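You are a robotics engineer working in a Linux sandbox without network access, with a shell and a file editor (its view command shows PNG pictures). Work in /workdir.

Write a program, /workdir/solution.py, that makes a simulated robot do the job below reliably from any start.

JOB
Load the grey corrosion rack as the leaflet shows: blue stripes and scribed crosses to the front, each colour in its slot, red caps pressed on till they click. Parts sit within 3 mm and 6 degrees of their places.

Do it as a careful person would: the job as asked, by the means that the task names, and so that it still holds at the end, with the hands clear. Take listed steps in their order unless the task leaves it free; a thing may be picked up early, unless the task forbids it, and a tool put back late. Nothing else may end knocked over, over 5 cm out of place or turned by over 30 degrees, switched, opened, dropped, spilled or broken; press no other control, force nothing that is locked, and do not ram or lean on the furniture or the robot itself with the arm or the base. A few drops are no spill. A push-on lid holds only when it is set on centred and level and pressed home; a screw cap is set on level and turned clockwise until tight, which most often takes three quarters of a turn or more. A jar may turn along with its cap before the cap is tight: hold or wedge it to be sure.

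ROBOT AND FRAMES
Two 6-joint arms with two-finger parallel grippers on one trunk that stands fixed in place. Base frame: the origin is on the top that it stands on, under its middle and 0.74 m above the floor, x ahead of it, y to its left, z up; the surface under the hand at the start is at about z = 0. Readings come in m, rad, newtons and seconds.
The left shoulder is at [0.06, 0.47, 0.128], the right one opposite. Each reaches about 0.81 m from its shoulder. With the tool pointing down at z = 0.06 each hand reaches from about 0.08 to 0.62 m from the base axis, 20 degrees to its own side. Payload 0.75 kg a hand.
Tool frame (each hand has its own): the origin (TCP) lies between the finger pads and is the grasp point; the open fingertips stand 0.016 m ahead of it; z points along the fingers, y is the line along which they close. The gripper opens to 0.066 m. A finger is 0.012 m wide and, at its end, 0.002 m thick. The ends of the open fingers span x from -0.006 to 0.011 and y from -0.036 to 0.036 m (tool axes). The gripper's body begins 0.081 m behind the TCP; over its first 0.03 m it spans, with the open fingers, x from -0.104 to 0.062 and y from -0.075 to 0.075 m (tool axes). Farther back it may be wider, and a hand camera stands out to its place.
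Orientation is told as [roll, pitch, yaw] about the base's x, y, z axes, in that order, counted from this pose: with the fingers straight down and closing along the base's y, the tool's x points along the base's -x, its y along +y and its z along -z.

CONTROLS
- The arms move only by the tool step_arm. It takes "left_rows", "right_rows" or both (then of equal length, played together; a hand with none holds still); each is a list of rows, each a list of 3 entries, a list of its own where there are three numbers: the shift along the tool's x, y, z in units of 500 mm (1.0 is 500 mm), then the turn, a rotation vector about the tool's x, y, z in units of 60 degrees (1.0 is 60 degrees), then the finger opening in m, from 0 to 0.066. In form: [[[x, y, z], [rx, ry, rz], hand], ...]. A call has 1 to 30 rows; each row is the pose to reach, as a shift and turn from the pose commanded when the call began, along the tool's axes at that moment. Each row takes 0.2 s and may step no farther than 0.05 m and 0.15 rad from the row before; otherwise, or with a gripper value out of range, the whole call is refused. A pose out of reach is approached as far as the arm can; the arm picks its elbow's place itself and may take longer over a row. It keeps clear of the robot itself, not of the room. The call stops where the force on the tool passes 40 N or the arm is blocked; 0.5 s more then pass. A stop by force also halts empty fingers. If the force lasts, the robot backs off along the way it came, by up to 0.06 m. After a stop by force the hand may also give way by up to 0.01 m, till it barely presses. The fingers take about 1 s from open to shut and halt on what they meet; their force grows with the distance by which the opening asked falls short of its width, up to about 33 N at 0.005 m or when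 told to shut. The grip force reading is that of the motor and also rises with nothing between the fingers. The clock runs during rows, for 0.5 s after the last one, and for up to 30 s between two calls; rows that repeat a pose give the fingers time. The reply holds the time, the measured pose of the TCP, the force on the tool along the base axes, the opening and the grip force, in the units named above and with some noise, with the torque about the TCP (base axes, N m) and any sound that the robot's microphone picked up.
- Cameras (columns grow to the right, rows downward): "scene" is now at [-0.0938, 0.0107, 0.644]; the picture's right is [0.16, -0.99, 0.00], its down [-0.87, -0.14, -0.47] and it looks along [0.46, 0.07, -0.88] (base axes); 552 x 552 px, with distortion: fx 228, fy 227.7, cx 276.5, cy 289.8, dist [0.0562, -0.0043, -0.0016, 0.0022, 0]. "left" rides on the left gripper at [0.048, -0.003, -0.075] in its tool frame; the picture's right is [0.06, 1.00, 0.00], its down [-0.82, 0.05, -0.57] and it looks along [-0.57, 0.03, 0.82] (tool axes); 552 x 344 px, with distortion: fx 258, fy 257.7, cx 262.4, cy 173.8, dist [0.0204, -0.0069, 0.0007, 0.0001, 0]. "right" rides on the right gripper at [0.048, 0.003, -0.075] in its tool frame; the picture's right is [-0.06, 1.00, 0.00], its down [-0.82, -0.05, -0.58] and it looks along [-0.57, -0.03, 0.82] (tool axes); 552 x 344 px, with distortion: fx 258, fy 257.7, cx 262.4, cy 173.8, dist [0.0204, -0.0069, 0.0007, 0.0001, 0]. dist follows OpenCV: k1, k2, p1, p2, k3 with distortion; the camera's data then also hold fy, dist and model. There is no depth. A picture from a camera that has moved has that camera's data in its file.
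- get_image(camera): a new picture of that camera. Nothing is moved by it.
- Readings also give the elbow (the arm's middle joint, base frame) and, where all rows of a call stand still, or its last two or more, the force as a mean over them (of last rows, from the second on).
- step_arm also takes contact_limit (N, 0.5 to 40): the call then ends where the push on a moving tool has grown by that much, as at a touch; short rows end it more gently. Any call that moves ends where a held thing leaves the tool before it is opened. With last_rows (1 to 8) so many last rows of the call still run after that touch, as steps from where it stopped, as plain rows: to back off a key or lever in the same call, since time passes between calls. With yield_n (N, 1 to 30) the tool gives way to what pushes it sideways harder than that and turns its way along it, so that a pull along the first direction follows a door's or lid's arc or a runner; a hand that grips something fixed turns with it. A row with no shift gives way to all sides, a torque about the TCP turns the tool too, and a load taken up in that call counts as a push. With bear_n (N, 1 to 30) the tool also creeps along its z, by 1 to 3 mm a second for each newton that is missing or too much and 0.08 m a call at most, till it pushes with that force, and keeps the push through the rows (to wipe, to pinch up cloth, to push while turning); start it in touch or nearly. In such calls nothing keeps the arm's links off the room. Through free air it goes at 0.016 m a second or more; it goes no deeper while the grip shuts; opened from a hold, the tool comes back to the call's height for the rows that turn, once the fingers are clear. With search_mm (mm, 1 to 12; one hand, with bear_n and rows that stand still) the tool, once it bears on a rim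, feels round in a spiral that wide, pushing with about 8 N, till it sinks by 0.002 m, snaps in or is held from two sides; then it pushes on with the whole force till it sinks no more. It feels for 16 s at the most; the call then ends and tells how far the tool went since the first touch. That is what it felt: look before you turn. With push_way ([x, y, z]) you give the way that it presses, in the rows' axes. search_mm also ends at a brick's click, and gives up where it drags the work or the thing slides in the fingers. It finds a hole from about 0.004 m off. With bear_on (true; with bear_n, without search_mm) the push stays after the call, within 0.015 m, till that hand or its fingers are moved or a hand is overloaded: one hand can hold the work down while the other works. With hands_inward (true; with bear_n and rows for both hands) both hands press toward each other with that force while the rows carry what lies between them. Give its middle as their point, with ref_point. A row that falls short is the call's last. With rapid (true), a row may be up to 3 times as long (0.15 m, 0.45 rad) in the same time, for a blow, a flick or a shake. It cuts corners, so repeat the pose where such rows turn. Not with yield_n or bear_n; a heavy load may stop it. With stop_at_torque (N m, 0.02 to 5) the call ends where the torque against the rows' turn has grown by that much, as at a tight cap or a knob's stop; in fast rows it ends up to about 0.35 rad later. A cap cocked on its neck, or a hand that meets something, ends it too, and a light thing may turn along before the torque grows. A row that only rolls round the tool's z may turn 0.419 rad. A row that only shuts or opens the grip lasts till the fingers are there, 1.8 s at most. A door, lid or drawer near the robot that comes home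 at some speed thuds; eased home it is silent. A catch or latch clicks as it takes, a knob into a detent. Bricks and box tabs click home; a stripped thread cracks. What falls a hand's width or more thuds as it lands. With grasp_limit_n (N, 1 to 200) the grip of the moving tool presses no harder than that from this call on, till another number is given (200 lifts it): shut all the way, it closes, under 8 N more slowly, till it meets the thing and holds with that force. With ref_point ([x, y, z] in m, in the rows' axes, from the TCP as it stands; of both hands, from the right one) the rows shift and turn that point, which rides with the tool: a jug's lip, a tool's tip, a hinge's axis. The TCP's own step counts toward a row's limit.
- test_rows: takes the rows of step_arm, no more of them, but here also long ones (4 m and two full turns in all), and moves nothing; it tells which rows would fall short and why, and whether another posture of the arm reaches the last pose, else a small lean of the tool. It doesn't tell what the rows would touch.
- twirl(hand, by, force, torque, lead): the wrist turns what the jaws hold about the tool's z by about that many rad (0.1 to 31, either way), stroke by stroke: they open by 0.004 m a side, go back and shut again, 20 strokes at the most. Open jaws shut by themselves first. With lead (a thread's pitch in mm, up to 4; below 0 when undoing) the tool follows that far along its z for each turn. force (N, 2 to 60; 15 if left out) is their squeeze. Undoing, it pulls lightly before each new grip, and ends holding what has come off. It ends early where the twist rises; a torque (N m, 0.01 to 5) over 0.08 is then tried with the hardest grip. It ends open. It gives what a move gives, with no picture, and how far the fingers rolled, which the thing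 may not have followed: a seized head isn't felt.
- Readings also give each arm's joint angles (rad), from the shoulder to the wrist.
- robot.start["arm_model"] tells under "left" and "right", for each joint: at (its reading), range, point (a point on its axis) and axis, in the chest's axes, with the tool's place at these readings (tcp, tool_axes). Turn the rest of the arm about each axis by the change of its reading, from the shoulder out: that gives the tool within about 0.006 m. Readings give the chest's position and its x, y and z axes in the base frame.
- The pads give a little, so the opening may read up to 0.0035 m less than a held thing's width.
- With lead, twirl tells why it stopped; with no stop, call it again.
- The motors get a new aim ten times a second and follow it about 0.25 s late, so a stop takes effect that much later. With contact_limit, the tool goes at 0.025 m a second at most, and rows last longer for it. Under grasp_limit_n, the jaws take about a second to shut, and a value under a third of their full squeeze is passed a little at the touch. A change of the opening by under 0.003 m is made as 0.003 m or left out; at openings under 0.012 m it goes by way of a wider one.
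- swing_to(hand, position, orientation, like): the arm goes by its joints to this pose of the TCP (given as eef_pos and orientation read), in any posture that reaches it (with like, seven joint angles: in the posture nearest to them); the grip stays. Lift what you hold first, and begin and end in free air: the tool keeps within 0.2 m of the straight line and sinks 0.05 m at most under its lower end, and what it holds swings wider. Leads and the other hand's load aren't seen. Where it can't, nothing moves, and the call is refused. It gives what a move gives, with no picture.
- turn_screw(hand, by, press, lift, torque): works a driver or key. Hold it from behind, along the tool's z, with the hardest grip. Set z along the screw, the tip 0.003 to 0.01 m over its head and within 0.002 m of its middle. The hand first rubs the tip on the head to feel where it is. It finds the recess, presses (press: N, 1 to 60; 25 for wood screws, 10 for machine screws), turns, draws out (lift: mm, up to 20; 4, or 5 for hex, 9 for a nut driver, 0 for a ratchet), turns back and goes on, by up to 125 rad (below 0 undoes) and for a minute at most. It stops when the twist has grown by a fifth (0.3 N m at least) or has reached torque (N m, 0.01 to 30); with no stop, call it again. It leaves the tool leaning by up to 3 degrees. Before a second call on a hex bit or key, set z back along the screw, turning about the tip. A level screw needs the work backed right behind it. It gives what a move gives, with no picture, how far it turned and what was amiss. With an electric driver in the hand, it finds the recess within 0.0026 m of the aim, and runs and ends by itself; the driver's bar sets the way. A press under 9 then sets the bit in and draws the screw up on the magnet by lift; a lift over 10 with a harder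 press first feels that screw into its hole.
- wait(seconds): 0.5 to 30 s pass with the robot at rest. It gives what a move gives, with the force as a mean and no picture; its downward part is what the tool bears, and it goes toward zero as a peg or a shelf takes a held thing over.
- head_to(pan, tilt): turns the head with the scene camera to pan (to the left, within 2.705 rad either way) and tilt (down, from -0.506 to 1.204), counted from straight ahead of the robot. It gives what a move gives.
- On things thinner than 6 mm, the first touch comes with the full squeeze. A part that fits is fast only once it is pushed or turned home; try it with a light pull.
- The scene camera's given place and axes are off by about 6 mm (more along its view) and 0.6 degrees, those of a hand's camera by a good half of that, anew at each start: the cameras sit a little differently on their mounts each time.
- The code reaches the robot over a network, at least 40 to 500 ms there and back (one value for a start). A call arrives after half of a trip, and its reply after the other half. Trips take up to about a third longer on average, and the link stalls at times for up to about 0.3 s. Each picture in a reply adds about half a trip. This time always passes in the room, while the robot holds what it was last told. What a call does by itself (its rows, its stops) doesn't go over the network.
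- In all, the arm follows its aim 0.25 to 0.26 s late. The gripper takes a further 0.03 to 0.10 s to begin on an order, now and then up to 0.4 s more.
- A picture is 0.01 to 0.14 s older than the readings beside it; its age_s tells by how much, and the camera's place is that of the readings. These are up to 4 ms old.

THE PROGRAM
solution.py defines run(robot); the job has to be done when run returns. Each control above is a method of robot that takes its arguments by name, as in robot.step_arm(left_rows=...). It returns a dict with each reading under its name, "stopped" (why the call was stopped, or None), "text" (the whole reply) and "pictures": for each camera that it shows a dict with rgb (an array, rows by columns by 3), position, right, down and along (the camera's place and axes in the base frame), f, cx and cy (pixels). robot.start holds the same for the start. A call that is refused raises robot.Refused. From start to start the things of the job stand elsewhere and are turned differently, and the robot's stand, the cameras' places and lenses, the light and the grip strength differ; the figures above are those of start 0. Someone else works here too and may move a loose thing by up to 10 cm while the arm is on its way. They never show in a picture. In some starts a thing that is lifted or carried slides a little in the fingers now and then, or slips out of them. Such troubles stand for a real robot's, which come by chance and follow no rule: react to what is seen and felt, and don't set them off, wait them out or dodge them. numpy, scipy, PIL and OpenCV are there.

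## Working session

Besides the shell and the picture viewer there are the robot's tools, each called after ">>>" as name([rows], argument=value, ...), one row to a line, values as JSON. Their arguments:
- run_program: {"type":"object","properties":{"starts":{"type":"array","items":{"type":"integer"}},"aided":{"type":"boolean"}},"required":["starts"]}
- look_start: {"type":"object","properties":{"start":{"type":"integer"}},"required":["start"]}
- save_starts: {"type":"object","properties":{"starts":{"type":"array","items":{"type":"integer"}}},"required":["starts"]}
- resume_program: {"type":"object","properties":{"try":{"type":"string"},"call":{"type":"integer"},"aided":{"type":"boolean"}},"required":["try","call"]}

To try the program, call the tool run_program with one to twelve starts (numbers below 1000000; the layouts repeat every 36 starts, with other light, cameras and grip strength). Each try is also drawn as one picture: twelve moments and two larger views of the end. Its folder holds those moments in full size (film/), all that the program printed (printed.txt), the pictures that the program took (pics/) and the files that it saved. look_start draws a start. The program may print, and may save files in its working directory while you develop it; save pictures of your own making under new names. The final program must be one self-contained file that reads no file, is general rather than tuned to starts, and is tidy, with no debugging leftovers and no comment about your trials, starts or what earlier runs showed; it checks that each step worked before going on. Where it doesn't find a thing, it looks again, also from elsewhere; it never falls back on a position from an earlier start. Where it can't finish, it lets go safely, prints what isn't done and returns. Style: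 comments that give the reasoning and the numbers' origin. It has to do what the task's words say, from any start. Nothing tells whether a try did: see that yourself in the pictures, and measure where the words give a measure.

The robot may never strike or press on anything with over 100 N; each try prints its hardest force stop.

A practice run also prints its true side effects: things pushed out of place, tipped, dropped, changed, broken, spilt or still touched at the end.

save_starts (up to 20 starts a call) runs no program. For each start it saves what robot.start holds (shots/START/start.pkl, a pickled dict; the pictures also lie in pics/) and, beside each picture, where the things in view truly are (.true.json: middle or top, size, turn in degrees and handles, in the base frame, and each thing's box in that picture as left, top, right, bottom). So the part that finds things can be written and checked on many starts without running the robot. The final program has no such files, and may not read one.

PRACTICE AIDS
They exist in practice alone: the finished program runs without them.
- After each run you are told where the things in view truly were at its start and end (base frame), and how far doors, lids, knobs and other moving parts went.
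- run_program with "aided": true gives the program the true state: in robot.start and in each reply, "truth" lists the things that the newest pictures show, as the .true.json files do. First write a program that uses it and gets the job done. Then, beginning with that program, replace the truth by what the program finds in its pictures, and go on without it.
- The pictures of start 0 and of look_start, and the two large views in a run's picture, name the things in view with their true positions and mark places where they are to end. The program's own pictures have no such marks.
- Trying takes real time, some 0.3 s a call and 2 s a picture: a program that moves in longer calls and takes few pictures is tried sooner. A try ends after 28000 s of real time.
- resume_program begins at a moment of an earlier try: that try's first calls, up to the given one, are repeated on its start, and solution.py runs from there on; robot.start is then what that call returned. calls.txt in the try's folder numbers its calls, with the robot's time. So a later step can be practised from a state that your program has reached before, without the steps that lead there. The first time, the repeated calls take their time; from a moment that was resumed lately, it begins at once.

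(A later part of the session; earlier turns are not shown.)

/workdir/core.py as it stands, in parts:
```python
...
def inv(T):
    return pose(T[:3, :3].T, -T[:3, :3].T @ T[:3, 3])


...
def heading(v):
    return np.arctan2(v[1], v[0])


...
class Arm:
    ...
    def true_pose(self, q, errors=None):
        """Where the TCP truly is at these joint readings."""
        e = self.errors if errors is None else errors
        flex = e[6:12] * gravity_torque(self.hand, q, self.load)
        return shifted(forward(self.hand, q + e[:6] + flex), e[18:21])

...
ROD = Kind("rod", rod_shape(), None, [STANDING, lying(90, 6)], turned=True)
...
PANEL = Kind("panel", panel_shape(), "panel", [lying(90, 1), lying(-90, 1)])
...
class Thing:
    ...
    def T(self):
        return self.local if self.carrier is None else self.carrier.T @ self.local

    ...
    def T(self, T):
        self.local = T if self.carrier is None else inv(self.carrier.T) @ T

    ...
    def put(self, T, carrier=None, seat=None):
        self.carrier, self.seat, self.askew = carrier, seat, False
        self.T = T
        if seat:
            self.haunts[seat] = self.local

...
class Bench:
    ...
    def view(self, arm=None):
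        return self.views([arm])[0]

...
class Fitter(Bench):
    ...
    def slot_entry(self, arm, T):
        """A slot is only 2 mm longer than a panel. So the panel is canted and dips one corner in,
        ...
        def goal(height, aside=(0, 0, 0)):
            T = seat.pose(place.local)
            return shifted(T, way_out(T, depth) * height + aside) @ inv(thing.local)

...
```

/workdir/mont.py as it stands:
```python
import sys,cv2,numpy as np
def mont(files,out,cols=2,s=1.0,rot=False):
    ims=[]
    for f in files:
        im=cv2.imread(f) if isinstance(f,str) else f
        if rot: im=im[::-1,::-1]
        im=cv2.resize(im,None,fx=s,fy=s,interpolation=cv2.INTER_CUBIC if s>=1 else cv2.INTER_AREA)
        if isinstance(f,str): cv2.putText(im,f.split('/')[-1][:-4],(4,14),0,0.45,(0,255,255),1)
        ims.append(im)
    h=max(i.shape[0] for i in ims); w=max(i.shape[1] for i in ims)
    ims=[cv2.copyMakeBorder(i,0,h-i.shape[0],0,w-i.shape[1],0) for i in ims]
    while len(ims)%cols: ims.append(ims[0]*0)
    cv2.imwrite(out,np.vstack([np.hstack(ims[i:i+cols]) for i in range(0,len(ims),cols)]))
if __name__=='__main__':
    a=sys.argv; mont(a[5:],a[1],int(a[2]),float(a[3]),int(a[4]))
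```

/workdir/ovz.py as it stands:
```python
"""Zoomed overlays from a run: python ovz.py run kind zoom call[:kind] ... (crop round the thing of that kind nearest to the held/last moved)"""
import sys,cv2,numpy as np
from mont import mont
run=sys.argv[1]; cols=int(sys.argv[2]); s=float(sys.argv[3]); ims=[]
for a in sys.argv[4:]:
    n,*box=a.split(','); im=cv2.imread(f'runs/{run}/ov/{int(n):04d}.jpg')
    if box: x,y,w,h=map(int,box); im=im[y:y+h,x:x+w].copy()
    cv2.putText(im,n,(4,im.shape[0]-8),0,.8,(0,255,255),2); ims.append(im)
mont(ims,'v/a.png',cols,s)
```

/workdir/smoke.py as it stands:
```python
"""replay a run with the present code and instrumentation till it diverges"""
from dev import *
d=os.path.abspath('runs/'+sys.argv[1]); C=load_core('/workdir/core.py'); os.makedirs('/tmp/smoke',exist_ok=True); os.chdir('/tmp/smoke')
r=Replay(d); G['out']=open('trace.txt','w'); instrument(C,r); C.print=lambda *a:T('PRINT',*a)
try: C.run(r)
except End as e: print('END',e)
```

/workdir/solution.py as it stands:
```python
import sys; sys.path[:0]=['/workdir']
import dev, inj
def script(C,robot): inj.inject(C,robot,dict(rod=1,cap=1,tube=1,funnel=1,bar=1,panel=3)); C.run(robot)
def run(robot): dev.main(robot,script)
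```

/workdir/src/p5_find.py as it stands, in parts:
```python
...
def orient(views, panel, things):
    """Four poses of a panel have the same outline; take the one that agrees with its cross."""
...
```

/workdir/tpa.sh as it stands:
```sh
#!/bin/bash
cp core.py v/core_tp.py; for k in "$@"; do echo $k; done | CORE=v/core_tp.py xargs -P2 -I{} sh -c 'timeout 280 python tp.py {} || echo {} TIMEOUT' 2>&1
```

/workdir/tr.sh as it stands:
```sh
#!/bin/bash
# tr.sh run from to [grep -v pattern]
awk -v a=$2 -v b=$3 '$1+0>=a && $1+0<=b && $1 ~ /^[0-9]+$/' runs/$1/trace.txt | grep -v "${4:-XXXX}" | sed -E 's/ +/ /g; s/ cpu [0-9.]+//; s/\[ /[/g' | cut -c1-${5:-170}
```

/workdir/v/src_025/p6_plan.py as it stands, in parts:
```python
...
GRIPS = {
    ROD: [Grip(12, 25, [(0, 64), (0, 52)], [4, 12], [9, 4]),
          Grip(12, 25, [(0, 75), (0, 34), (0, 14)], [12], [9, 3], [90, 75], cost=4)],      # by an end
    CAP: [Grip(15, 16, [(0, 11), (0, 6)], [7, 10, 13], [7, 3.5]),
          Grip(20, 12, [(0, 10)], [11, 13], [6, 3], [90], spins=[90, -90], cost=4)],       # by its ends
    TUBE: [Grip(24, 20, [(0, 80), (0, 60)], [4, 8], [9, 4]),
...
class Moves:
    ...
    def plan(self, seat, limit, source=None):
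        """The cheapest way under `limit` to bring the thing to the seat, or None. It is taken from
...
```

```bash
cd /workdir && for r in 19 17; do echo == $r; grep "INJECT\|MOVE\|PRINT\|!!\|make_out\|shove" runs/025_start$r/trace.txt | sed -E 's/ +/ /g; s/ q [\[0].*//' | awk -v r=$r '(r==19 && /red/ && n++<14) || (r==17 && /green/)' | cut -c1-150; done
```

```text
== 19
 440 839 MOVE left red panel [179. 361. 13.] -> [281. -25. 29.] cost 1.1 (g0.1 pick 0.7 put 0.3) slant 10 cam low open 28 depth 15
 449 860 INJECT red panel [182. 346. 116.] [ 1. -17. 23.]
 466 890 make_out red panel 0.87 [134.5 321.6 -0.6] [0.89, 0.45, 0.01] cpu 6.0
 466 890 MOVE left red panel [206. 310. 13.] -> [281. -85. 29.] cost 1.5 (g0.6 pick 0.9 put 0.1) slant 30 cam low open 28 depth 15
 476 920 INJECT red panel [207. 294. 125.] [ 1. -15. 32.]
 493 951 make_out red panel 0.96 [159.9 269. 1.4] [0.89, 0.45, 0.0] cpu 6.3
 493 951 MOVE left red panel [126. 252. 1.] -> [206. 309. 13.] cost 11.6 (g6.4 pick 2.5 put 2.7) slant 90 cam low open 58 depth 17
 520 1010 MOVE left red panel [202. 305. 13.] -> [ 347. -145. 29.] cost 5.4 (g3.3 pick 0.0 put 2.1) slant 40 cam high open 28 depth 7
 548 1064 PRINT Trying again, as the red panel has slid in the fingers.
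 549 1067 MOVE left red panel [ 354. -145. 57.] -> [280. -85. 30.] cost 0.4 (g0.0 pick 0.0 put 0.4) slant 39 cam high open 28 depth 15
 569 1097 MOVE right red panel [281. -84. 29.] -> [ 347. -144. 29.] cost 3.2 (g0.1 pick 0.1 put 3.1) slant 10 cam low open 28 depth 5
 608 1169 make_out red panel 0.83 [ 359.7 -143.7 64.3] [-0.33, -0.01, -0.94] cpu 5.9
 608 1169 PRINT Trying again, as the red panel is not home in its seat.
== 17
 775 1339 MOVE right green panel [186. 160. 14.] -> [353. -77. 30.] cost 1.4 (g0.6 pick 0.0 put 0.8) slant 30 cam low open 28 depth 9
 781 1353 PRINT Trying again, as the green panel lies otherwise than it seemed.
 781 1353 MOVE right green panel [183. 152. 15.] -> [353. -77. 30.] cost 1.9 (g0.2 pick 0.9 put 0.8) slant 20 cam low open 28 depth 9
 793 1371 INJECT green panel [187. 142. 119.] [ 5. -13. 24.]
 810 1403 make_out green panel 0.98 [204. 134.4 31.5] [0.93, -0.36, -0.01] cpu 4.0
 810 1403 MOVE right green panel [206. 212. 14.] -> [353. -77. 30.] cost 3.0 (g1.0 pick 0.5 put 1.5) slant 40 cam low open 28 depth 9
 920 1593 MOVE left green panel [169. 148. 32.] -> [183. 152. 15.] cost 10.2 (g7.0 pick 2.5 put 0.7) slant 75 cam low open 64 depth 17
 953 1648 MOVE right green panel [185. 152. 14.] -> [ 285. -196. 30.] cost 1.4 (g0.6 pick 0.0 put 0.9) slant 30 cam low open 28 depth 9
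```

```bash
cd /workdir && python pa.py <<'E'
@@ 5
    blue = cv2.dilate(view.rgb[..., 2], np.ones((3, 3)))
====
    blue, others = cv2.dilate(view.rgb[..., 2], np.ones((3, 3))), others + view.limbs
@@ 8
                break

        arm.tied = inv(arm.T) @ frame
====
                break
        if arm.grasp.grip is BY_EDGES:
            # A panel that lay on its cross may have been taken by the wrong end.
            orient(views, thing, self.things)
        arm.tied = inv(arm.T) @ frame
@@ 8
            entry = self.slot_entry(arm, goal(depth, aside) @ thing.local) if thing.kind is PANEL else []
====
            entry = thing.kind is PANEL and depth and self.slot_entry(arm, goal(depth, aside) @ thing.local)
@@ 8
        across = heading(arm.true_pose(plan.put.q)[:3, 1])
        ways = [heading(T[:3, 0])] if plan.grasp.grip is GRIPS[PANEL][0] else [across, across + np.pi]
====
        ways = heading(arm.true_pose(plan.put.q)[:3, 1]) + np.array([0, np.pi])
        if thing.kind is PANEL:
            ways = heading(T[:3, 0]) + np.array([0.9, -0.9]) * (plan.grasp.grip is BY_EDGES)
@@ 6
# Masses (kg),
====
BY_EDGES = GRIPS[PANEL][1]
# Masses (kg),
@@ 9
        rests = kind.rests[kind is ROD:] if kind is not PANEL else []
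====
        # A rod stands too unsteadily, and a panel is hard to take up again once it lies flat.
        rests = kind.rests[kind is ROD:] if kind is not PANEL or isinstance(thing.carrier, Arm) else []
E
sed -n '/^class Moves/,$p' src/p6_plan.py; grep -n "def way_out" -A8 src/*.py
```

```text
class Moves:
    """Plans for moving one thing. What is found out for a grasp at one seat serves for all plans."""

    def __init__(self, arms, thing, obstacles):
        self.thing, self.room = thing, Room([t for t in obstacles if t is not thing])
        self.here = Seat(thing.kind, thing, STANDING, thing.seat.home.depth / MM if thing.seat else 0)
        self.choices = list(product(grasps(thing), arms))
        self.in_hand = [(arm.grasp._replace(cost=0.0, local=thing.local), arm) for arm in arms if arm.held is thing]
        self.reached, self.best = {}, {}

    def reach(self, grasp, arm, seat, taking):
        """The postures for taking the thing from the seat or putting it there, room apart."""
        key = id(grasp), arm, seat, taking
        if key not in self.reached:
            base = seat.pose(STANDING)
            places = [p for place in ([seat.home] if taking else seat.entries) for p in turns(seat.kind, base, place)]
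            self.reached[key] = stations(arm, grasp, base, places)
        return self.reached[key]

    def station(self, grasp, arm, seat, taking):
        """The cheapest of these postures with the room counted in, or None."""
        key = id(grasp), arm, seat, taking
        if key not in self.best:
            best = Station(HARDEST, None, None)
            for station in self.reach(grasp, arm, seat, taking):
                if station.cost < best.cost:
                    cost = station.cost + tightness(arm, grasp, seat, station, self.room)
                    best = station._replace(cost=cost) if cost < best.cost else best
            self.best[key] = best if best.place else None
        return self.best[key]

    def can_take(self, limit=np.inf):
        found = (self.station(*choice, self.here, True) for choice in self.choices)
        return bool(self.in_hand) or any(station and station.cost < limit for station in found)

    def plan(self, seat, limit, source=None):
        """The cheapest way under `limit` to bring the thing to the seat, or None. It is taken from
        the seat `source` if that is given, else from where it is, which may be in a hand."""
        held, best = self.in_hand and not source, None
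        ends = [(seat, False)] if held else [(seat, False), (source, True)] if source else [(self.here, True), (seat, False)]
        for grasp, arm in self.in_hand if held else self.choices:
            cost = grasp.cost + 4.0 * sum(a is arm and s is seat and np.allclose(local, grasp.local, atol=0.05)
                                          for a, local, s in self.thing.failures)
            if cost >= limit or not all(self.reach(grasp, arm, *end) for end in ends):
                continue
            if cost + sum(self.reach(grasp, arm, *end)[0].cost for end in ends) < limit and all(
                    self.station(grasp, arm, *end) for end in ends):
                chosen = {end[1]: self.station(grasp, arm, *end) for end in ends}
                cost += sum(station.cost for station in chosen.values())
                if cost < limit:
                    best, limit = Plan(cost, arm, self.thing, grasp, chosen.get(True), seat, chosen[False]), cost
        return best
src/p6_plan.py:224:def way_out(T, depth):
src/p6_plan.py-225-    """The direction in which a thing at T comes free."""
src/p6_plan.py-226-    return T[:3, 2] if depth else UP
src/p6_plan.py-227-
src/p6_plan.py-228-
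src/p6_plan.py-229-def stations(arm, grasp, base, places):
src/p6_plan.py-230-    found, back = [], inv(grasp.local)
src/p6_plan.py-231-    for place in places:
src/p6_plan.py-232-        tool = base @ place.local @ back
```

```bash
cd /workdir && ls runs/025_start19/ck04* | tr '\n' ' '; cat res.py; python smoke.py 024_start12 2>&1 | tail -3; ./tpa.sh 0 2>&1 | tail -3
```

```text
runs/025_start19/ck0403.pkl runs/025_start19/ck0436.pkl runs/025_start19/ck0451.pkl runs/025_start19/ck0466.pkl runs/025_start19/ck0478.pkl runs/025_start19/ck0493.pkl """python res.py run call : writes a solution.py that resumes from the checkpoint at that call; python res.py : plain dev wrapper"""
import sys,glob
H="import sys; sys.path[:0]=['/workdir']\nimport dev\n"; F="def run(robot): dev.main(robot,script)\n"
if len(sys.argv)==1: s="def script(C,robot): C.run(robot)\n"
else:
    cks=sorted(int(f[-8:-4]) for f in glob.glob(f'runs/{sys.argv[1]}/ck*.pkl')); n=max(c for c in cks if c<=int(sys.argv[2]))
    import os; base=int(open(f'runs/{sys.argv[1]}/base.txt').read()) if os.path.exists(f'runs/{sys.argv[1]}/base.txt') else 0
    print('resume at call',n+base); s=f"def script(C,robot): dev.resume(C,robot,'/workdir/runs/{sys.argv[1]}/ck{n:04d}.pkl',{n+base})\n"
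open('solution.py','w').write(H+s+F)
END 79 wanted swing_to None
0 rR2 rR1 cR4 cR2 tL2 tR0 fL1 fR1 bL3 bL1 pL3 pL1 pL1 pL3 pL0 pL0 pL1 pL1 cpu 28
```

```bash
cd /workdir && python res.py 025_start19 493 && cat solution.py
```

```text
resume at call 493
import sys; sys.path[:0]=['/workdir']
import dev
def script(C,robot): dev.resume(C,robot,'/workdir/runs/025_start19/ck0493.pkl',493)
def run(robot): dev.main(robot,script)
```

>>> resume_program(try="025_start19", call=493)

```text
start 19: the program ran to its end; ended at 3162 s after 1176 calls; force stops 0; side effects: ss yellow1 is still touched; picture: runs/026_start19/film.png
truly, at the start (base frame, m): slotted bar middle [0.398, 0.341, 0.011], turned 89.0 degrees; slotted bar middle [0.57, 0.26, 0.011], turned -93.0 degrees; scribed panel middle [0.239, 0.39, 0.051], turned -64.0 degrees; scribed panel middle [0.182, 0.361, 0.051], turned -64.0 degrees; scribed panel middle [0.292, 0.282, 0.051], turned -64.0 degrees; scribed panel middle [0.235, 0.254, 0.051], turned -64.0 degrees; scribed panel middle [0.319, 0.229, 0.051], turned -64.0 degrees; scribed panel middle [0.262, 0.2, 0.051], turned -64.0 degrees; scribed panel middle [0.266, 0.336, 0.051], turned -64.0 degrees; scribed panel middle [0.208, 0.308, 0.051], turned -64.0 degrees; rod sample middle [0.269, -0.366, 0.057], turned -96.0 degrees; measuring tube middle [0.436, -0.309, 0.06], turned -96.0 degrees; fog funnel middle [0.189, -0.048, 0.036], turned -133.0 degrees; rod sample middle [0.265, -0.416, 0.057], turned -96.0 degrees; measuring tube middle [0.426, -0.405, 0.06], turned -96.0 degrees; fog funnel middle [0.218, -0.502, 0.036], turned 92.0 degrees
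truly, at the end (base frame, m): slotted bar middle [0.354, -0.055, 0.034], turned -90.0 degrees; slotted bar middle [0.288, -0.054, 0.034], turned -90.0 degrees; scribed panel middle [0.24, 0.39, 0.051], turned -64.0 degrees; scribed panel middle [0.135, 0.322, 0.001], turned -64.0 degrees; scribed panel middle [0.267, 0.326, 0.085], turned 115.0 degrees; scribed panel middle [0.297, -0.145, 0.064], turned -90.0 degrees; scribed panel middle [0.363, 0.034, 0.064], turned -90.0 degrees; scribed panel middle [0.363, -0.026, 0.064], turned -90.0 degrees; scribed panel middle [0.363, -0.085, 0.064], turned -90.0 degrees; scribed panel middle [0.297, -0.084, 0.064], turned 90.0 degrees; rod sample middle [0.266, -0.356, 0.057], turned -93.0 degrees; measuring tube middle [0.43, 0.057, 0.073], turned -61.0 degrees; fog funnel middle [0.43, 0.057, 0.12], turned -95.0 degrees; rod sample middle [0.43, -0.02, 0.07], turned -143.0 degrees; measuring tube middle [0.43, -0.167, 0.073], turned -66.0 degrees; fog funnel middle [0.43, -0.167, 0.12], turned 144.0 degrees
Trying again, as no hand can bring a rod to its seat. x6; Trying again, as the red panel is not where it was. x3; Trying again, as the red panel is not home in its seat. x1; Trying again, as no hand can bring a panel to its seat. x1; Trying again, as the yellow panel does not go into its seat. x6; Trying again, as the yellow panel has slid in the fingers. x5; Trying again, as the left arm was stopped: stopped in row 3 (left hand x1; Trying again, as the fingers met something on their way to the red pan x2; While leaving, the yellow panel has slid in the fingers. x1; While leaving, there is no free spot for the yellow panel. x2
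```

```bash
cd /workdir && grep "INJECT\|MOVE\|PRINT\|!!\|make_out\|shove\|sits.*panel" runs/026_start19/trace.txt | sed -E 's/ +/ /g; s/ q [\[0].*//' | cut -c1-135 | head -90
```

```text
 0 0 PRINT Trying again, as no hand can bring a rod to its seat.
 12 975 make_out rod 0.71 [ 261.8 -390.7 61.6] [-0.02, 0.62, 0.78] seat askew cpu 9.5
 21 1000 make_out rod 0.74 [244.8 -72.8 2.9] [-0.01, 1.0, -0.01] cpu 9.0
 21 1000 MOVE right rod [ 263. -420. 25.] -> [426. -20. 23.] cost 0.2 (g0.1 pick 0.0 put 0.0) slant 15 cam low open 30 depth 26
 47 1054 PRINT Trying again, as no hand can bring a rod to its seat.
 61 1084 make_out rod 0.84 [272.3 -64.1 28.7] [0.01, -1.0, 0.0] cpu 8.4
 61 1084 PRINT Trying again, as no hand can bring a rod to its seat.
 73 1117 make_out rod 0.87 [272.1 -75. 28.9] [0.01, -1.0, 0.0] cpu 8.2
 73 1117 PRINT Trying again, as no hand can bring a rod to its seat.
 85 1150 make_out rod 0.69 [244.2 -31.5 3.2] [-0.01, 1.0, 0.01] cpu 8.7
 85 1150 PRINT Trying again, as no hand can bring a rod to its seat.
 97 1183 make_out rod 0.86 [271.5 -12.9 28.8] [-0.01, 1.0, 0.0] cpu 8.8
 97 1183 PRINT Trying again, as no hand can bring a rod to its seat.
 109 1218 make_out rod 0.68 [326.8 -4.8 27.7] [-0.01, 1.0, -0.0] cpu 6.8
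 109 1218 MOVE right cap [ 270. -238. 18.] -> [426. -20. 103.] cost 6.2 (g3.0 pick 2.9 put 0.3) slant 60 cam low open 29 depth 12
 180 1342 !! step_arm None snap
 182 1344 MOVE left red panel [126. 252. 1.] -> [206. 309. 13.] cost 11.6 (g6.4 pick 2.5 put 2.7) slant 90 cam low open 58 depth 17
 211 1399 sits red panel 0.72 askew False cross [nan, nan]
 211 1399 MOVE left red panel [201. 306. 13.] -> [ 346. -145. 30.] cost 5.4 (g3.3 pick 0.0 put 2.1) slant 40 cam high open 28 depth 7
 217 1419 PRINT Trying again, as the red panel is not where it was.
 234 1453 make_out rod 0.61 [324.9 22.7 30. ] [-0.01, 1.0, -0.02] cpu 8.5
 243 1475 make_out rod 0.67 [262. 1. 27.5] [-0.01, 1.0, 0.0] cpu 8.5
 246 1490 MOVE left red panel [207. 309. 13.] -> [280. -86. 30.] cost 1.3 (g1.0 pick 0.0 put 0.4) slant 30 cam high open 28 depth 15
 276 1547 sits red panel 0.59 askew True cross [nan, -0.11]
 279 1552 sits red panel 0.53 askew False cross [-0.05]
 282 1557 sits red panel 0.38 askew False cross [-0.07]
 285 1564 sits red panel 0.49 askew False cross [-0.16]
 285 1564 make_out red panel 0.86 [293. -85.7 63.6] [-0.32, -0.0, -0.95] cpu 12.9
 285 1564 PRINT Trying again, as the red panel is not home in its seat.
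 285 1564 PRINT Trying again, as no hand can bring a panel to its seat.
 299 1615 make_out rod 0.63 [328.9 -75.9 27.6] [0.01, -1.0, -0.0] cpu 7.5
 308 1637 make_out red panel 0.90 [134. 321.8 1.3] [-0.9, -0.44, 0.0] cpu 10.0
 317 1662 make_out red panel 0.69 [291.6 -86.1 65.7] [-0.35, -0.02, -0.93] cpu 10.6
 317 1662 MOVE right red panel [305. -86. 101.] -> [ 346. -145. 29.] cost 10.7 (g7.3 pick 3.0 put 0.4) slant 90 cam high open 64 depth 
 322 1686 PRINT Trying again, as the red panel is not where it was.
 336 1717 make_out rod 0.87 [337.7 -28.2 28.8] [0.01, -1.0, 0.0] cpu 9.0
 339 1729 MOVE right red panel [305. -85. 101.] -> [ 346. -145. 29.] cost 14.7 (g7.3 pick 3.0 put 0.4) slant 90 cam high open 64 depth 
 344 1746 PRINT Trying again, as the red panel is not where it was.
 352 1767 MOVE left black panel [264. 338. 14.] -> [346. -85. 29.] cost 2.1 (g0.6 pick 0.2 put 1.4) slant 30 cam low open 28 depth 9
 398 1840 sits black panel 0.80 askew False cross [nan, 1.49]
 398 1840 MOVE left green panel [260. 202. 14.] -> [346. -24. 29.] cost 1.8 (g0.2 pick 0.0 put 1.5) slant 20 cam low open 28 depth 7
 423 1877 sits green panel 0.69 askew False cross [0.41, 0.65]
 423 1877 MOVE left yellow panel [316. 230. 14.] -> [345. 36. 30.] cost 3.1 (g0.1 pick 0.0 put 3.0) slant 10 cam low open 28 depth 5
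 451 1921 sits yellow panel 0.67 askew False cross [1.21, 2.13]
 451 1921 MOVE left green panel [231. 256. 14.] -> [ 281. -145. 29.] cost 2.9 (g1.0 pick 1.4 put 0.5) slant 40 cam low open 28 depth 15
 479 1965 sits green panel 0.83 askew False cross [nan, 1.13]
 479 1965 MOVE left yellow panel [289. 285. 14.] -> [281. -85. 30.] cost 0.7 (g0.6 pick 0.1 put 0.1) slant 30 cam low open 28 depth 15
 537 2057 PRINT Trying again, as the yellow panel does not go into its seat.
 538 2058 MOVE left yellow panel [288. -88. 56.] -> [280. -85. 31.] cost 4.1 (g0.0 pick 0.0 put 0.1) slant 30 cam low open 28 depth 15
 591 2137 PRINT Trying again, as the yellow panel does not go into its seat.
 592 2138 MOVE left yellow panel [288. -88. 54.] -> [280. -25. 31.] cost 0.8 (g0.0 pick 0.0 put 0.8) slant 30 cam low open 28 depth 9
 614 2167 sits yellow panel 0.71 askew False cross [nan, 3.03]
 614 2167 MOVE right yellow panel [280. -25. 29.] -> [281. -85. 29.] cost 0.2 (g0.1 pick 0.0 put 0.1) slant 10 cam low open 28 depth 15
 685 2280 PRINT Trying again, as the yellow panel does not go into its seat.
 686 2281 MOVE right yellow panel [288. -83. 54.] -> [280. -85. 29.] cost 4.0 (g0.0 pick 0.0 put 0.0) slant 9 cam low open 28 depth 15
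 748 2374 PRINT Trying again, as the yellow panel does not go into its seat.
 749 2375 MOVE right yellow panel [286. -83. 52.] -> [280. -24. 28.] cost 0.0 (g0.0 pick 0.0 put 0.0) slant 10 cam low open 28 depth 15
 772 2406 sits yellow panel 0.82 askew False cross [nan, 3.84]
 772 2406 MOVE left yellow panel [280. -26. 30.] -> [261. 340. 14.] cost 1.1 (g0.5 pick 0.7 put 0.0) slant 10 cam high open 28 depth 17
 788 2444 PRINT Trying again, as the yellow panel has slid in the fingers.
 789 2447 MOVE left yellow panel [256. 351. 47.] -> [281. 35. 29.] cost 1.0 (g0.0 pick 0.0 put 1.0) slant 8 cam high open 28 depth 9
 794 2458 PRINT Trying again, as the yellow panel has slid in the fingers.
 795 2460 MOVE left yellow panel [291. 47. 76.] -> [281. 36. 28.] cost 1.0 (g0.0 pick 0.0 put 1.0) slant 12 cam high open 28 depth 9
 813 2484 sits yellow panel 0.71 askew False cross [nan, 2.74]
 813 2484 MOVE left red panel [168. 338. 1.] -> [200. 305. 14.] cost 8.4 (g5.4 pick 2.5 put 0.6) slant 90 cam low open 64 depth 17
 825 2514 !! step_arm stopped in row 3 (left hand): the held thing left the tool; the commanded pose is now the measured one None
 825 2514 PRINT Trying again, as the left arm was stopped: stopped in row 3 (left hand): the held thing left the tool; the commanded po
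 839 2541 make_out rod 0.80 [336.9 -35.5 29. ] [0.01, -1.0, 0.0] cpu 8.2
 849 2566 make_out red panel 0.88 [133. 322.9 1.3] [-0.89, -0.45, 0.0] cpu 8.1
 849 2566 MOVE left red panel [167. 340. 1.] -> [226. 251. 14.] cost 8.5 (g5.4 pick 2.5 put 0.6) slant 90 cam low open 64 depth 17
 858 2593 PRINT Trying again, as the fingers met something on their way to the red panel.
 866 2612 MOVE left red panel [167. 340. 1.] -> [253. 197. 14.] cost 8.9 (g5.4 pick 2.4 put 1.1) slant 90 cam low open 64 depth 17
 874 2633 PRINT Trying again, as the fingers met something on their way to the red panel.
 882 2652 MOVE left yellow panel [279. 35. 28.] -> [257. 333. 14.] cost 3.2 (g2.4 pick 0.8 put 0.0) slant 50 cam high open 28 depth 17
 926 2732 PRINT Trying again, as the yellow panel has slid in the fingers.
 927 2734 MOVE left yellow panel [255. 342. 32.] -> [259. 332. 12.] cost 4.0 (g0.0 pick 0.0 put 0.0) slant 49 cam high open 28 depth 17
 984 2829 PRINT Trying again, as the yellow panel does not go into its seat.
 985 2830 MOVE left yellow panel [256. 337. 37.] -> [259. 334. 11.] cost 0.0 (g0.0 pick 0.0 put 0.0) slant 43 cam high open 28 depth 17
1045 2929 PRINT Trying again, as the yellow panel does not go into its seat.
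1046 2930 MOVE left yellow panel [257. 339. 37.] -> [259. 334. 11.] cost 0.0 (g0.0 pick 0.0 put 0.0) slant 39 cam high open 28 depth 17
1096 3010 PRINT Trying again, as the yellow panel has slid in the fingers.
1097 3013 MOVE left yellow panel [260. 339. 48.] -> [259. 333. 11.] cost 0.0 (g0.0 pick 0.0 put 0.0) slant 30 cam high open 28 depth 17
1128 3059 PRINT Trying again, as the yellow panel has slid in the fingers.
1140 3089 sits black panel 0.82 askew False cross [2.3, 2.21]
1140 3089 sits green panel 0.89 askew False cross [0.9, 0.6]
1140 3089 sits yellow panel 0.82 askew False cross [2.07, 1.18]
1140 3089 sits green panel 0.77 askew False cross [0.49, 0.48]
1140 3089 MOVE left yellow panel [283. -4. 201.] -> [259. 333. 11.] cost 0.0 (g0.0 pick 0.0 put 0.0) slant 20 cam high open 28 depth 17
1174 3153 PRINT While leaving, the yellow panel has slid in the fingers.
1174 3153 PRINT While leaving, there is no free spot for the yellow panel.
```

```bash
cd /workdir && ls runs/026_start19/ov | awk -F. '$1>885 && $1<935' | tr '\n' ' '; ./tr.sh 026_start19 896 927 'fit\|wait\|get_image' 150 | head -50
```

```text
0886.jpg 0897.jpg 0898.jpg 0908.jpg 0909.jpg 0917.jpg 0918.jpg 0925.jpg 0926.jpg 0930.jpg 0931.jpg  898 2688 measure_held -> False
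 899 2691 line [-0.1 0.9 -0.8] 5mrad gap 1.1 
 900 2692 line [-0.9 -0.6 -0.2] 4mrad gap 1.1 
 901 2694 line [1.1 -0.5 -1.1] 7mrad gap 1.1 
 902 2695 line [0.1 0.2 0.9] 2mrad gap 1.1 
 903 2698 line [-1.2 1.2 1.5] 5mrad gap 1.1 
 904 2699 line [0.6 -1.8 4.4] 11mrad gap 1.1 
 905 2702 line [-0.6 1. 6.8] 14mrad gap 1.1 
 906 2704 line [-0.5 -0.1 -0.7] 5mrad gap 1.1 
 909 2705 measure_held -> False
 910 2708 line [-0.6 0.2 -0.1] 4mrad gap 1.1 
 911 2709 line [0.1 0.2 -0.2] 2mrad gap 1.1 
 912 2711 line [-0.4 1.1 2.1] 6mrad gap 1.1 
 913 2714 line [0.8 -2.1 5.1] 13mrad gap 1.1 
 914 2716 line [-0.3 0.5 7.3] 12mrad gap 1.1 
 915 2718 line [-0.3 -0.4 -1. ] 3mrad gap 1.1 
 918 2719 measure_held -> False
 919 2722 line [-0.5 -0.1 -0.4] 4mrad gap 1.1 
 920 2724 line [-1.2 1. 2.4] 9mrad gap 1.1 
 921 2726 line [0.3 -2.2 5.2] 10mrad gap 1.1 
 922 2729 line [-0.5 0.4 7.6] 11mrad gap 1.1 
 923 2731 line [-0.8 0.1 -1.1] 2mrad gap 1.1 
 926 2732 measure_held -> True
 926 2732 PRINT Trying again, as the yellow panel has slid in the fingers.
 926 2732 RECOVER
 927 2734 fingers 0 -> 1.1
 927 2734 choose 
 927 2734 MOVE left yellow panel [255. 342. 32.] -> [259. 332. 12.] cost 4.0 (g0.0 pick 0.0 put 0.0) slant 49 cam high open 28 depth 17 q 0 [-0.8 0.3 
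```

```bash
cd /workdir && python ovz.py 026_start19 2 0.9 886 897 898 909
```

```text
(no output)
```

View /workdir/v/a.png

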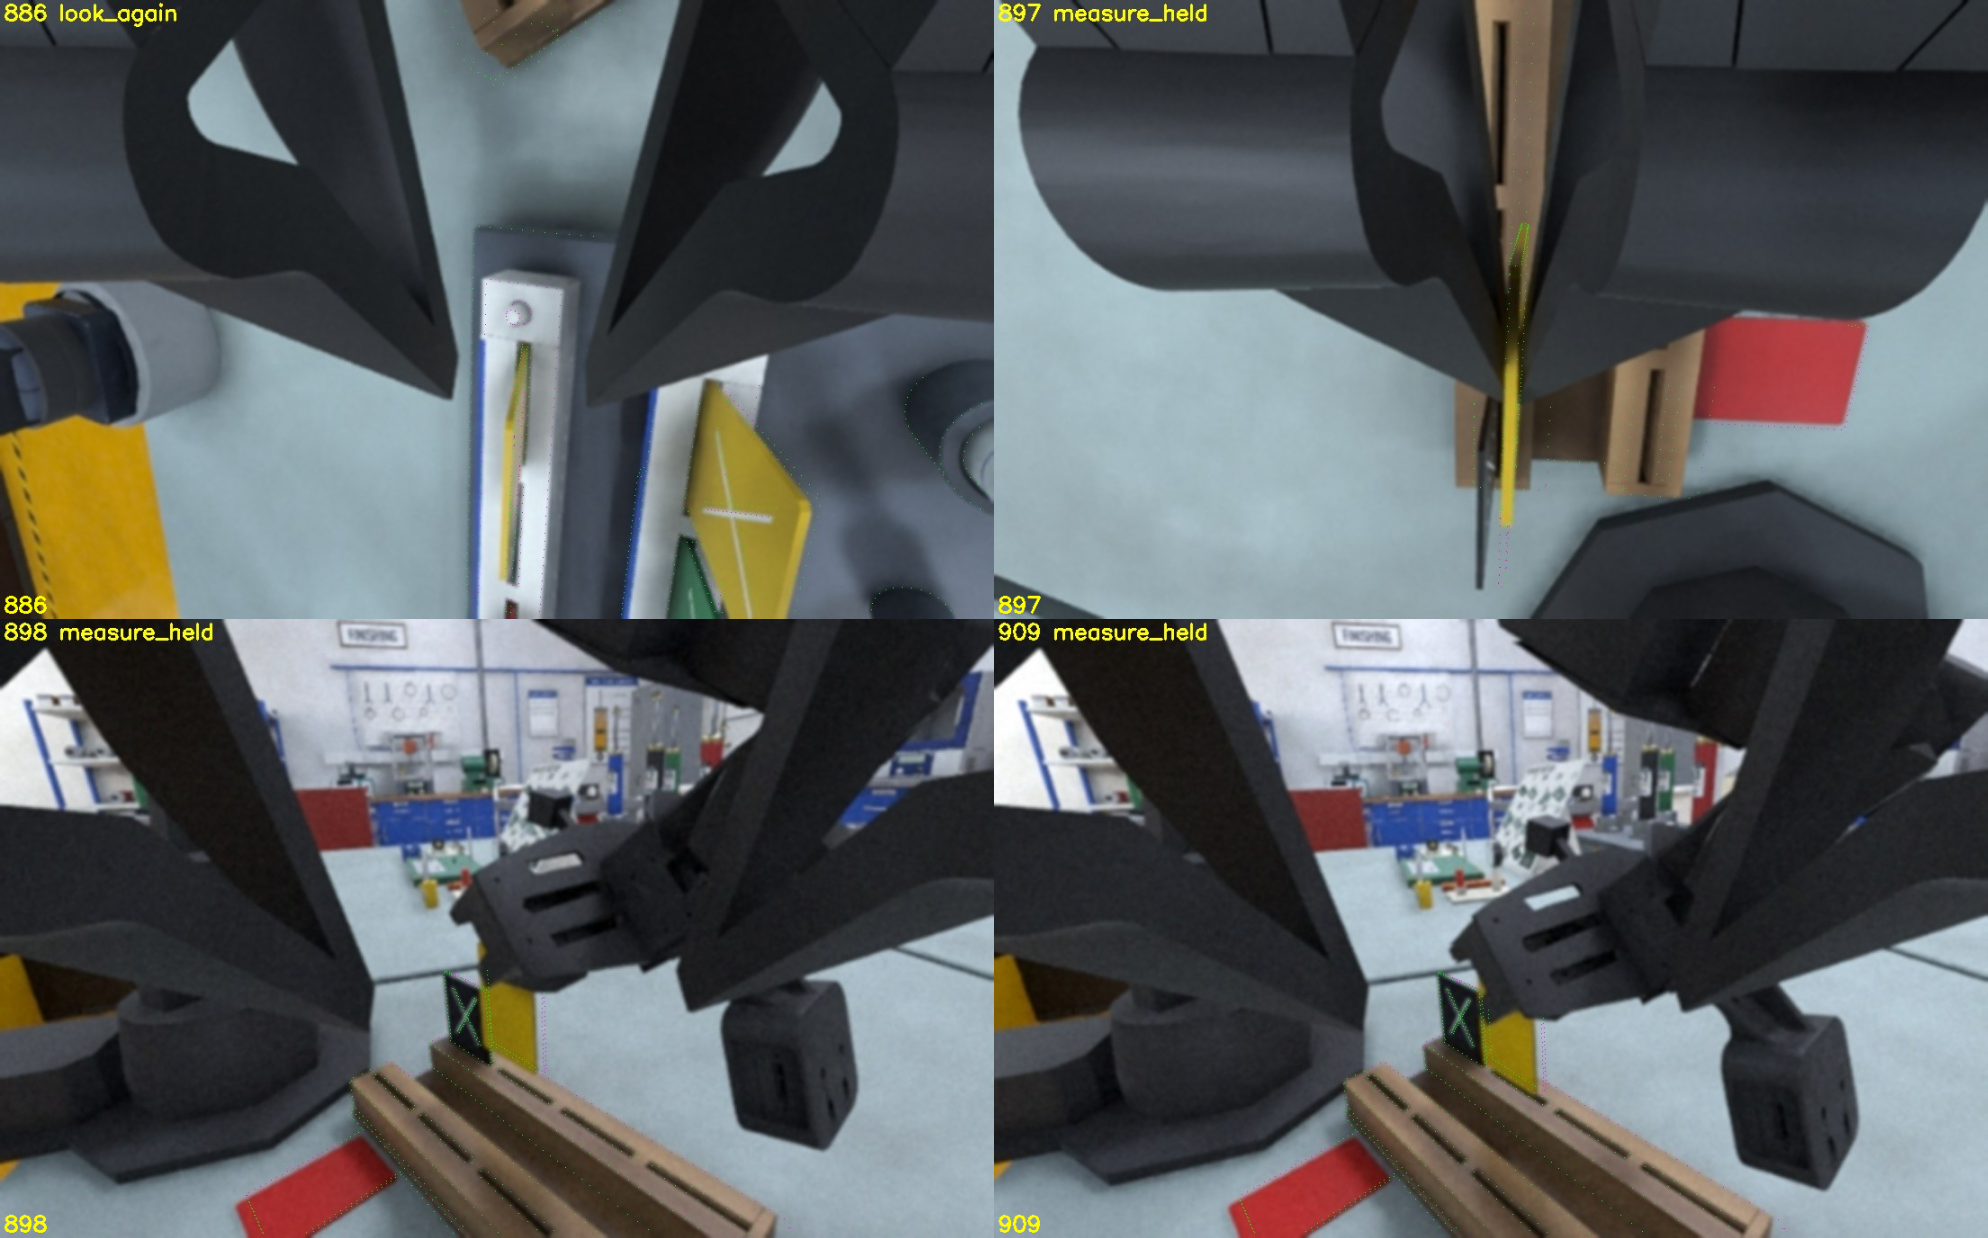

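```bash
cd /workdir && cat hs.py | head -50; sed -n '/^def fit/,$p' src/p4_vision.py; ./tr.sh 026_start19 898 898 'xxxx' 170 | head
```

```text
"""hs.py run ... : all measure_held calls of the runs (pickled states cached in v/hs), with the current code."""
from rp import *
import shutil
os.makedirs('v/hs',exist_ok=True)
def cases(run):
    out=[]; kind=None
    for l in open(f'runs/{run}/trace.txt'):
        w=l.split()
        if len(w)>4 and w[2]=='MOVE': kind=l.split('[')[0].split()[-1]
        if len(w)>3 and w[2]=='measure_held': out.append((int(w[0]),kind,w[4]))
    return out
def get(run,call):
    f=f'v/hs/{run}_{call}.pkl'
    if not os.path.exists(f): state(run,call-1); shutil.copy('/tmp/st.pkl',f)
    r=Replay(f'runs/{run}',call-3); sys.modules['core']=C; j,a=load(C,f,r); return j,a
def one(run,call):
    j,(arm,seat)=get(run,call); t=arm.held; before=t.local; V=[]
    st=C.Job.stereo
    def stereo(s,*a):
        out=st(s,*a); V[:]=out[0]; return out
    C.Job.stereo=stereo; t0=time.process_time()
    try: m=j.measure_held(arm,seat)
    finally: C.Job.stereo=st
    R=j.results; stay=max([r[0] for r in R[1:] if not r[1]],default=0); mv=max([r for r in R if r[1]],key=lambda r:r[0],default=(0,0,R[0][2]))
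    d=C.difference(R[0][2],mv[2]); e=C.difference(R[0][2],t.T)
    txt=f'{run}:{call} {t.kind.name} gap {arm.gap*1e3:.1f} {m} stay {stay:.2f} moved {mv[0]:.2f} by {(R[0][2][:3,:3]@d[:3]*1e3).round().astype(int)} {np.degrees(np.linalg.norm(d[3:])):.0f}deg; chosen {(R[0][2][:3,:3]@e[:3]*1e3).round(1)} {np.degrees(np.linalg.norm(e[3:])):.1f} cpu {time.process_time()-t0:.1f}'
    return j,t,V,m,stay,mv[0],txt
if __name__=='__main__':
    ims=[]; kinds=[a[1:] for a in sys.argv[1:] if a[0]=='+']
    for a in sys.argv[1:]:
        if a[0] in '-+': continue
        if ':' in a:
            run,call=a.split(':'); j,t,V,m,s,mv,txt=one(run,int(call)); print(txt,flush=True)
            ims+=[zoom(V[0],j.things,t.middle,120,2,only=[t],lab=a),cv2.resize(zoom(V[1],j.things,t.middle,60,4,only=[t]),(480,480))]
        else:
            for call,kind,was in cases(a):
                if kinds and kind not in kinds: continue
                try: j,t,V,m,s,mv,txt=one(a,call)
                except Exception as e: print(a,call,'ERR',repr(e)[:80]); continue
                if '-a' in sys.argv or m or was!='False' or s-mv<.08 or s<.45: print(txt,'was',was,flush=True)
    if ims and '-q' not in sys.argv: mont(ims,'v/a.png',6,.5)
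def fit(views, group, others, frame, spread, reaches=(4, 3, 2, 1.5, 1.5), expected=None):
    """Move the group's first thing till the edges lie on those in the pictures (Gauss-Newton,
    with outliers weighted down). It is expected at `expected`, give or take `spread` in the axes
    of `frame`. Returns the share of the edge points that were found, and the information matrix."""
    thing = group[0]
    expected = thing.T if expected is None else expected
    x = difference(frame, thing.T @ inv(expected) @ frame)
    prior = np.diag(1 / np.array(spread) ** 2)
    share, information = 0.0, prior * 0
    for reach in reaches:
        rows, misses, weights = [], [], []
        for view in views:
            for member in group:
                points, uv, normals = view.edges_of(member, others)
                if len(points):
                    miss, weight = view.match(uv, normals, reach)
                    moves = [nudged(frame, step) @ inv(frame) for step in np.eye(6) * 1e-5]
                    rows.append(np.array([((view.project(apply(move, points)) - uv) * normals).sum(1)
                                          for move in moves]).T / 1e-5)
                    misses.append(miss)
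                    weights.append(weight)
        if not rows:
            return 0.0, prior * 0
        J, miss, weight = np.vstack(rows), np.concatenate(misses), np.concatenate(weights)
        step = np.zeros(6)
        for k in range(5):
            scale = max(reach / (2 + k), 0.5)
            # Neighbouring points share their errors, so each counts for less than one.
            w = 0.3 * weight / (1 + ((miss - J @ step) / scale) ** 2) ** 2 / scale ** 2
            information = J.T @ (J * w[:, None])
            step = np.linalg.solve(information + prior, J.T @ (w * miss) - prior @ x)
        x += step
        thing.T = nudged(frame, x) @ inv(frame) @ expected
        share = ((weight > 0.25) & (np.abs(miss - J @ step) < 1)).sum() / (len(miss) + 5)
    return share, information
 898 2688 fit stand 2v 0.57 [1.4 -2.1 -0.1 -0. 0. 0.1]
 898 2688 fit stand 1v 0.31 [-0. -0. 0. 0. 0. -0.]
 898 2688 fit stand 1v 0.64 [-0.1 -0.1 0.4 0. 0. -0. ]
 898 2688 fit yellow panel 2v 0.56 [-0. -0.2 0.4 0. -0.1 -0. ]
 898 2688 fit yellow panel 2v 0.61 [-0.3 0.3 1.7 0.1 -0.1 -0.7]
 898 2688 fit yellow panel 2v 0.20 [-1. -0. 0.6 -0.4 1.2 0.2]
 898 2688 fit yellow panel 2v 0.24 [0.7 -0.3 0.1 0.1 0.4 -0.1]
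 898 2688 fit yellow panel 2v 0.60 [1.4 0.3 1.4 0.1 -2.6 -0.7]
 898 2688 fit yellow panel 2v 0.60 [1.1 0.3 0.2 0.1 -0.1 -0.7]
 898 2688 fit yellow panel 2v 0.51 [-2.8 0.3 0.7 0.2 2.6 -0.7]
```

```bash
cd /workdir && sed -n '/    def confirm/,/    def adjust/p' src/p7_bench.py | head -60; sed -n '/^def search/,/^def fit/p' src/p4_vision.py; sed -n '/    def best_shift/,/    def match/p' src/p4_vision.py
```

```text
    def confirm(self, views, thing, reach):
        """Find a resting thing within reach of where it is thought to be, or leave it there.
        Returns whether it was found, or None if too little of it would show."""
        group, start = group_of(thing, self.things), thing.T
        shown = [sum(len(view.edges_of(t, self.things)[0]) for t in group) for view in views]
        view = views[np.argmax(shown)]
        if max(shown) < min(40, len(thing.shape.points) / 2):
            return None
        if reach > 3 * MM:
            swivel = np.clip(reach / thing.shape.radius, 0, 0.3)
            round_thing = thing.kind.turned and abs(start[2, 2]) > 0.9
            search(view, group, self.things, reach, [0] if round_thing else np.linspace(-swivel, swivel, 7))
        share = fit(views, group, self.things, at(*thing.middle), ON_LEVEL)[0]
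        if share < FOUND or thing.kind in VIVID and coverage(view, thing, self.things) < 0.25:
            thing.T = start
            return False
        thing.doubt = 0.005 * np.linalg.norm(thing.middle - view.eye)
        return True

    # ---- calibration -------------------------------------------------------------------------

    def calibration_postures(self, arm, count):
        """Views of the rack, each chosen to tell the most that the earlier ones have not told."""
        room, options = self.room(arm), []
        for q, _ in viewpoints(arm, self.rack.middle, (0.27, 0.33), (-20, 0, 20, 40), (0, 70, -70, 130, -130)):
            if room.spare(arm, q, WIDE_OPEN, 0.04) > 0.025:
                camera = lambda e: nudged(arm.true_pose(q, e) @ at(*CAMERA), e[12:18])
                rack = lambda e: camera(e * 0) @ inv(camera(e)) @ self.rack.T
                J = np.array([difference(self.rack.T, rack(e)) for e in np.diag(ERROR_SPREAD) * 1e-3]) * 1e3
                J /= spread(0.5, 0.15)
                options.append((q, J @ J.T))
        known, chosen = np.eye(len(ERROR_SPREAD)), []
        while options and len(chosen) < count:
            q, gain = options.pop(np.argmax([np.linalg.slogdet(known + gain)[1] for _, gain in options]))
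            known += gain
            chosen.append(q)
        return sorted(chosen, key=lambda q: q[5])

    def adjust(self, sightings, start):
def search(view, group, others, reach, yaws=(0,)):
    """Slide and turn the group's first thing on its level to where it fits the picture best."""
    thing = group[0]
    start, middle = thing.T, thing.middle
    pixels = int(np.clip(reach * view.focal[0] / np.linalg.norm(middle - view.eye), 3, 120))
    results = []
    for yaw in yaws:
        thing.T = at(*middle, yaw) @ at(*-middle) @ start
        score, shift = view.best_shift(group, others, pixels)
        step = view.on_level(view.project(middle) + shift, middle[2])[0] - middle
        results.append((score, shifted(thing.T, step)))
    score, thing.T = max(results, key=lambda result: result[0])
    return score


def sweep(views, thing, others, pads, count=3):
    """The few poses of a held thing that fit the pictures best, of all to which it can slide
    (10 mm) and swing between the pads. The steps move no point of it by more than 2 mm."""
    extent = np.linalg.norm(apply(inv(pads) @ thing.T, thing.shape.corners), axis=1).max()
    swings, slides = np.arange(-12, 13) * min(2 * MM / extent, 3 * DEG), np.arange(-5, 6) * 2 * MM
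    moves = np.array([pose(rot_y(a), (x, 0, z)) for a, x, z in product(swings, slides, slides)])
    moves, score = pads @ moves @ inv(pads), np.zeros(len(moves))
    for view in views:
        points, _, normals = view.edges_of(thing, others)
        every = len(points) // 150 + 1
        points, (nx, ny) = points[::every], normals[::every].T
        moved = points @ moves[:, :3, :3].transpose(0, 2, 1) + moves[:, None, :3, 3]
        blur = int(1.5 + 0.5 * MM * view.focal[0] / np.linalg.norm(thing.middle - view.eye))
        found = view.lookup(view.evidence(None, blur), view.project(moved).reshape(len(moves), -1, 2))
        score += (found[..., 0] @ (nx * nx - ny * ny) + found[..., 1] @ (2 * nx * ny)) / (len(points) + 20)
    peaks = np.flatnonzero(maximum_filter(score.reshape(len(swings), len(slides), -1), 3).ravel() == score)
    return [moves[k] @ thing.T for k in peaks[np.argsort(-score[peaks])[:count]]]


def fit(views, group, others, frame, spread, reaches=(4, 3, 2, 1.5, 1.5), expected=None):
    def best_shift(self, group, others, reach):
        """The shift in the picture that lays the group's edges best on it, and a score."""
        found = [self.edges_of(thing, others) for thing in group]
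        uv, normals = np.vstack([f[1] for f in found]), np.vstack([f[2] for f in found])
        if len(uv) < 8:
            return 0.0, np.zeros(2)
        # On the outline, the thing's colour has to grow towards the inside.
        mask = self.covered_by(group).astype(np.float32)
        inward = self.lookup(mask, uv + 2 * normals) - self.lookup(mask, uv - 2 * normals)
        nx, ny = normals.T
        spots = np.round(uv).astype(int)
        low, size = spots.min(0), np.ptp(spots, axis=0) + 1
        kernel = np.zeros((size[1], size[0], 4), np.float32)
        np.add.at(kernel, tuple((spots - low).T[::-1]),
                  np.c_[nx * nx - ny * ny, 2 * nx * ny, inward * nx, inward * ny] / (len(uv) + 10))
        image = self.evidence(group[0].colour, int(1 + size.max() / 130))
        image = cv2.copyMakeBorder(image, *[reach] * 4, cv2.BORDER_CONSTANT)
        window = image[low[1]:low[1] + size[1] + 2 * reach, low[0]:low[0] + size[0] + 2 * reach]
        _, score, _, spot = cv2.minMaxLoc(cv2.matchTemplate(window, kernel, cv2.TM_CCORR))
        return score, np.array(spot, float) - reach


def search(view, group, others, reach, yaws=(0,)):
    """Slide and turn the group's first thing on its level to where it fits the picture best."""
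    thing = group[0]
    start, middle = thing.T, thing.middle
    pixels = int(np.clip(reach * view.focal[0] / np.linalg.norm(middle - view.eye), 3, 120))
    results = []
    for yaw in yaws:
        thing.T = at(*middle, yaw) @ at(*-middle) @ start
        score, shift = view.best_shift(group, others, pixels)
        step = view.on_level(view.project(middle) + shift, middle[2])[0] - middle
        results.append((score, shifted(thing.T, step)))
    score, thing.T = max(results, key=lambda result: result[0])
    return score


def sweep(views, thing, others, pads, count=3):
    """The few poses of a held thing that fit the pictures best, of all to which it can slide
    (10 mm) and swing between the pads. The steps move no point of it by more than 2 mm."""
    extent = np.linalg.norm(apply(inv(pads) @ thing.T, thing.shape.corners), axis=1).max()
    swings, slides = np.arange(-12, 13) * min(2 * MM / extent, 3 * DEG), np.arange(-5, 6) * 2 * MM
    moves = np.array([pose(rot_y(a), (x, 0, z)) for a, x, z in product(swings, slides, slides)])
    moves, score = pads @ moves @ inv(pads), np.zeros(len(moves))
    for view in views:
        points, _, normals = view.edges_of(thing, others)
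        every = len(points) // 150 + 1
        points, (nx, ny) = points[::every], normals[::every].T
        moved = points @ moves[:, :3, :3].transpose(0, 2, 1) + moves[:, None, :3, 3]
        blur = int(1.5 + 0.5 * MM * view.focal[0] / np.linalg.norm(thing.middle - view.eye))
        found = view.lookup(view.evidence(None, blur), view.project(moved).reshape(len(moves), -1, 2))
        score += (found[..., 0] @ (nx * nx - ny * ny) + found[..., 1] @ (2 * nx * ny)) / (len(points) + 20)
    peaks = np.flatnonzero(maximum_filter(score.reshape(len(swings), len(slides), -1), 3).ravel() == score)
    return [moves[k] @ thing.T for k in peaks[np.argsort(-score[peaks])[:count]]]


def fit(views, group, others, frame, spread, reaches=(4, 3, 2, 1.5, 1.5), expected=None):
    """Move the group's first thing till the edges lie on those in the pictures (Gauss-Newton,
    with outliers weighted down). It is expected at `expected`, give or take `spread` in the axes
    of `frame`. Returns the share of the edge points that were found, and the information matrix."""
    thing = group[0]
    expected = thing.T if expected is None else expected
    x = difference(frame, thing.T @ inv(expected) @ frame)
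    prior = np.diag(1 / np.array(spread) ** 2)
    share, information = 0.0, prior * 0
    for reach in reaches:
        rows, misses, weights = [], [], []
        for view in views:
            for member in group:
                points, uv, normals = view.edges_of(member, others)
                if len(points):
                    miss, weight = view.match(uv, normals, reach)
                    moves = [nudged(frame, step) @ inv(frame) for step in np.eye(6) * 1e-5]
                    rows.append(np.array([((view.project(apply(move, points)) - uv) * normals).sum(1)
                                          for move in moves]).T / 1e-5)
                    misses.append(miss)
                    weights.append(weight)
        if not rows:
            return 0.0, prior * 0
        J, miss, weight = np.vstack(rows), np.concatenate(misses), np.concatenate(weights)
        step = np.zeros(6)
        for k in range(5):
            scale = max(reach / (2 + k), 0.5)
            # Neighbouring points share their errors, so each counts for less than one.
            w = 0.3 * weight / (1 + ((miss - J @ step) / scale) ** 2) ** 2 / scale ** 2
            information = J.T @ (J * w[:, None])
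            step = np.linalg.solve(information + prior, J.T @ (w * miss) - prior @ x)
        x += step
        thing.T = nudged(frame, x) @ inv(frame) @ expected
        share = ((weight > 0.25) & (np.abs(miss - J @ step) < 1)).sum() / (len(miss) + 5)
    return share, information
```

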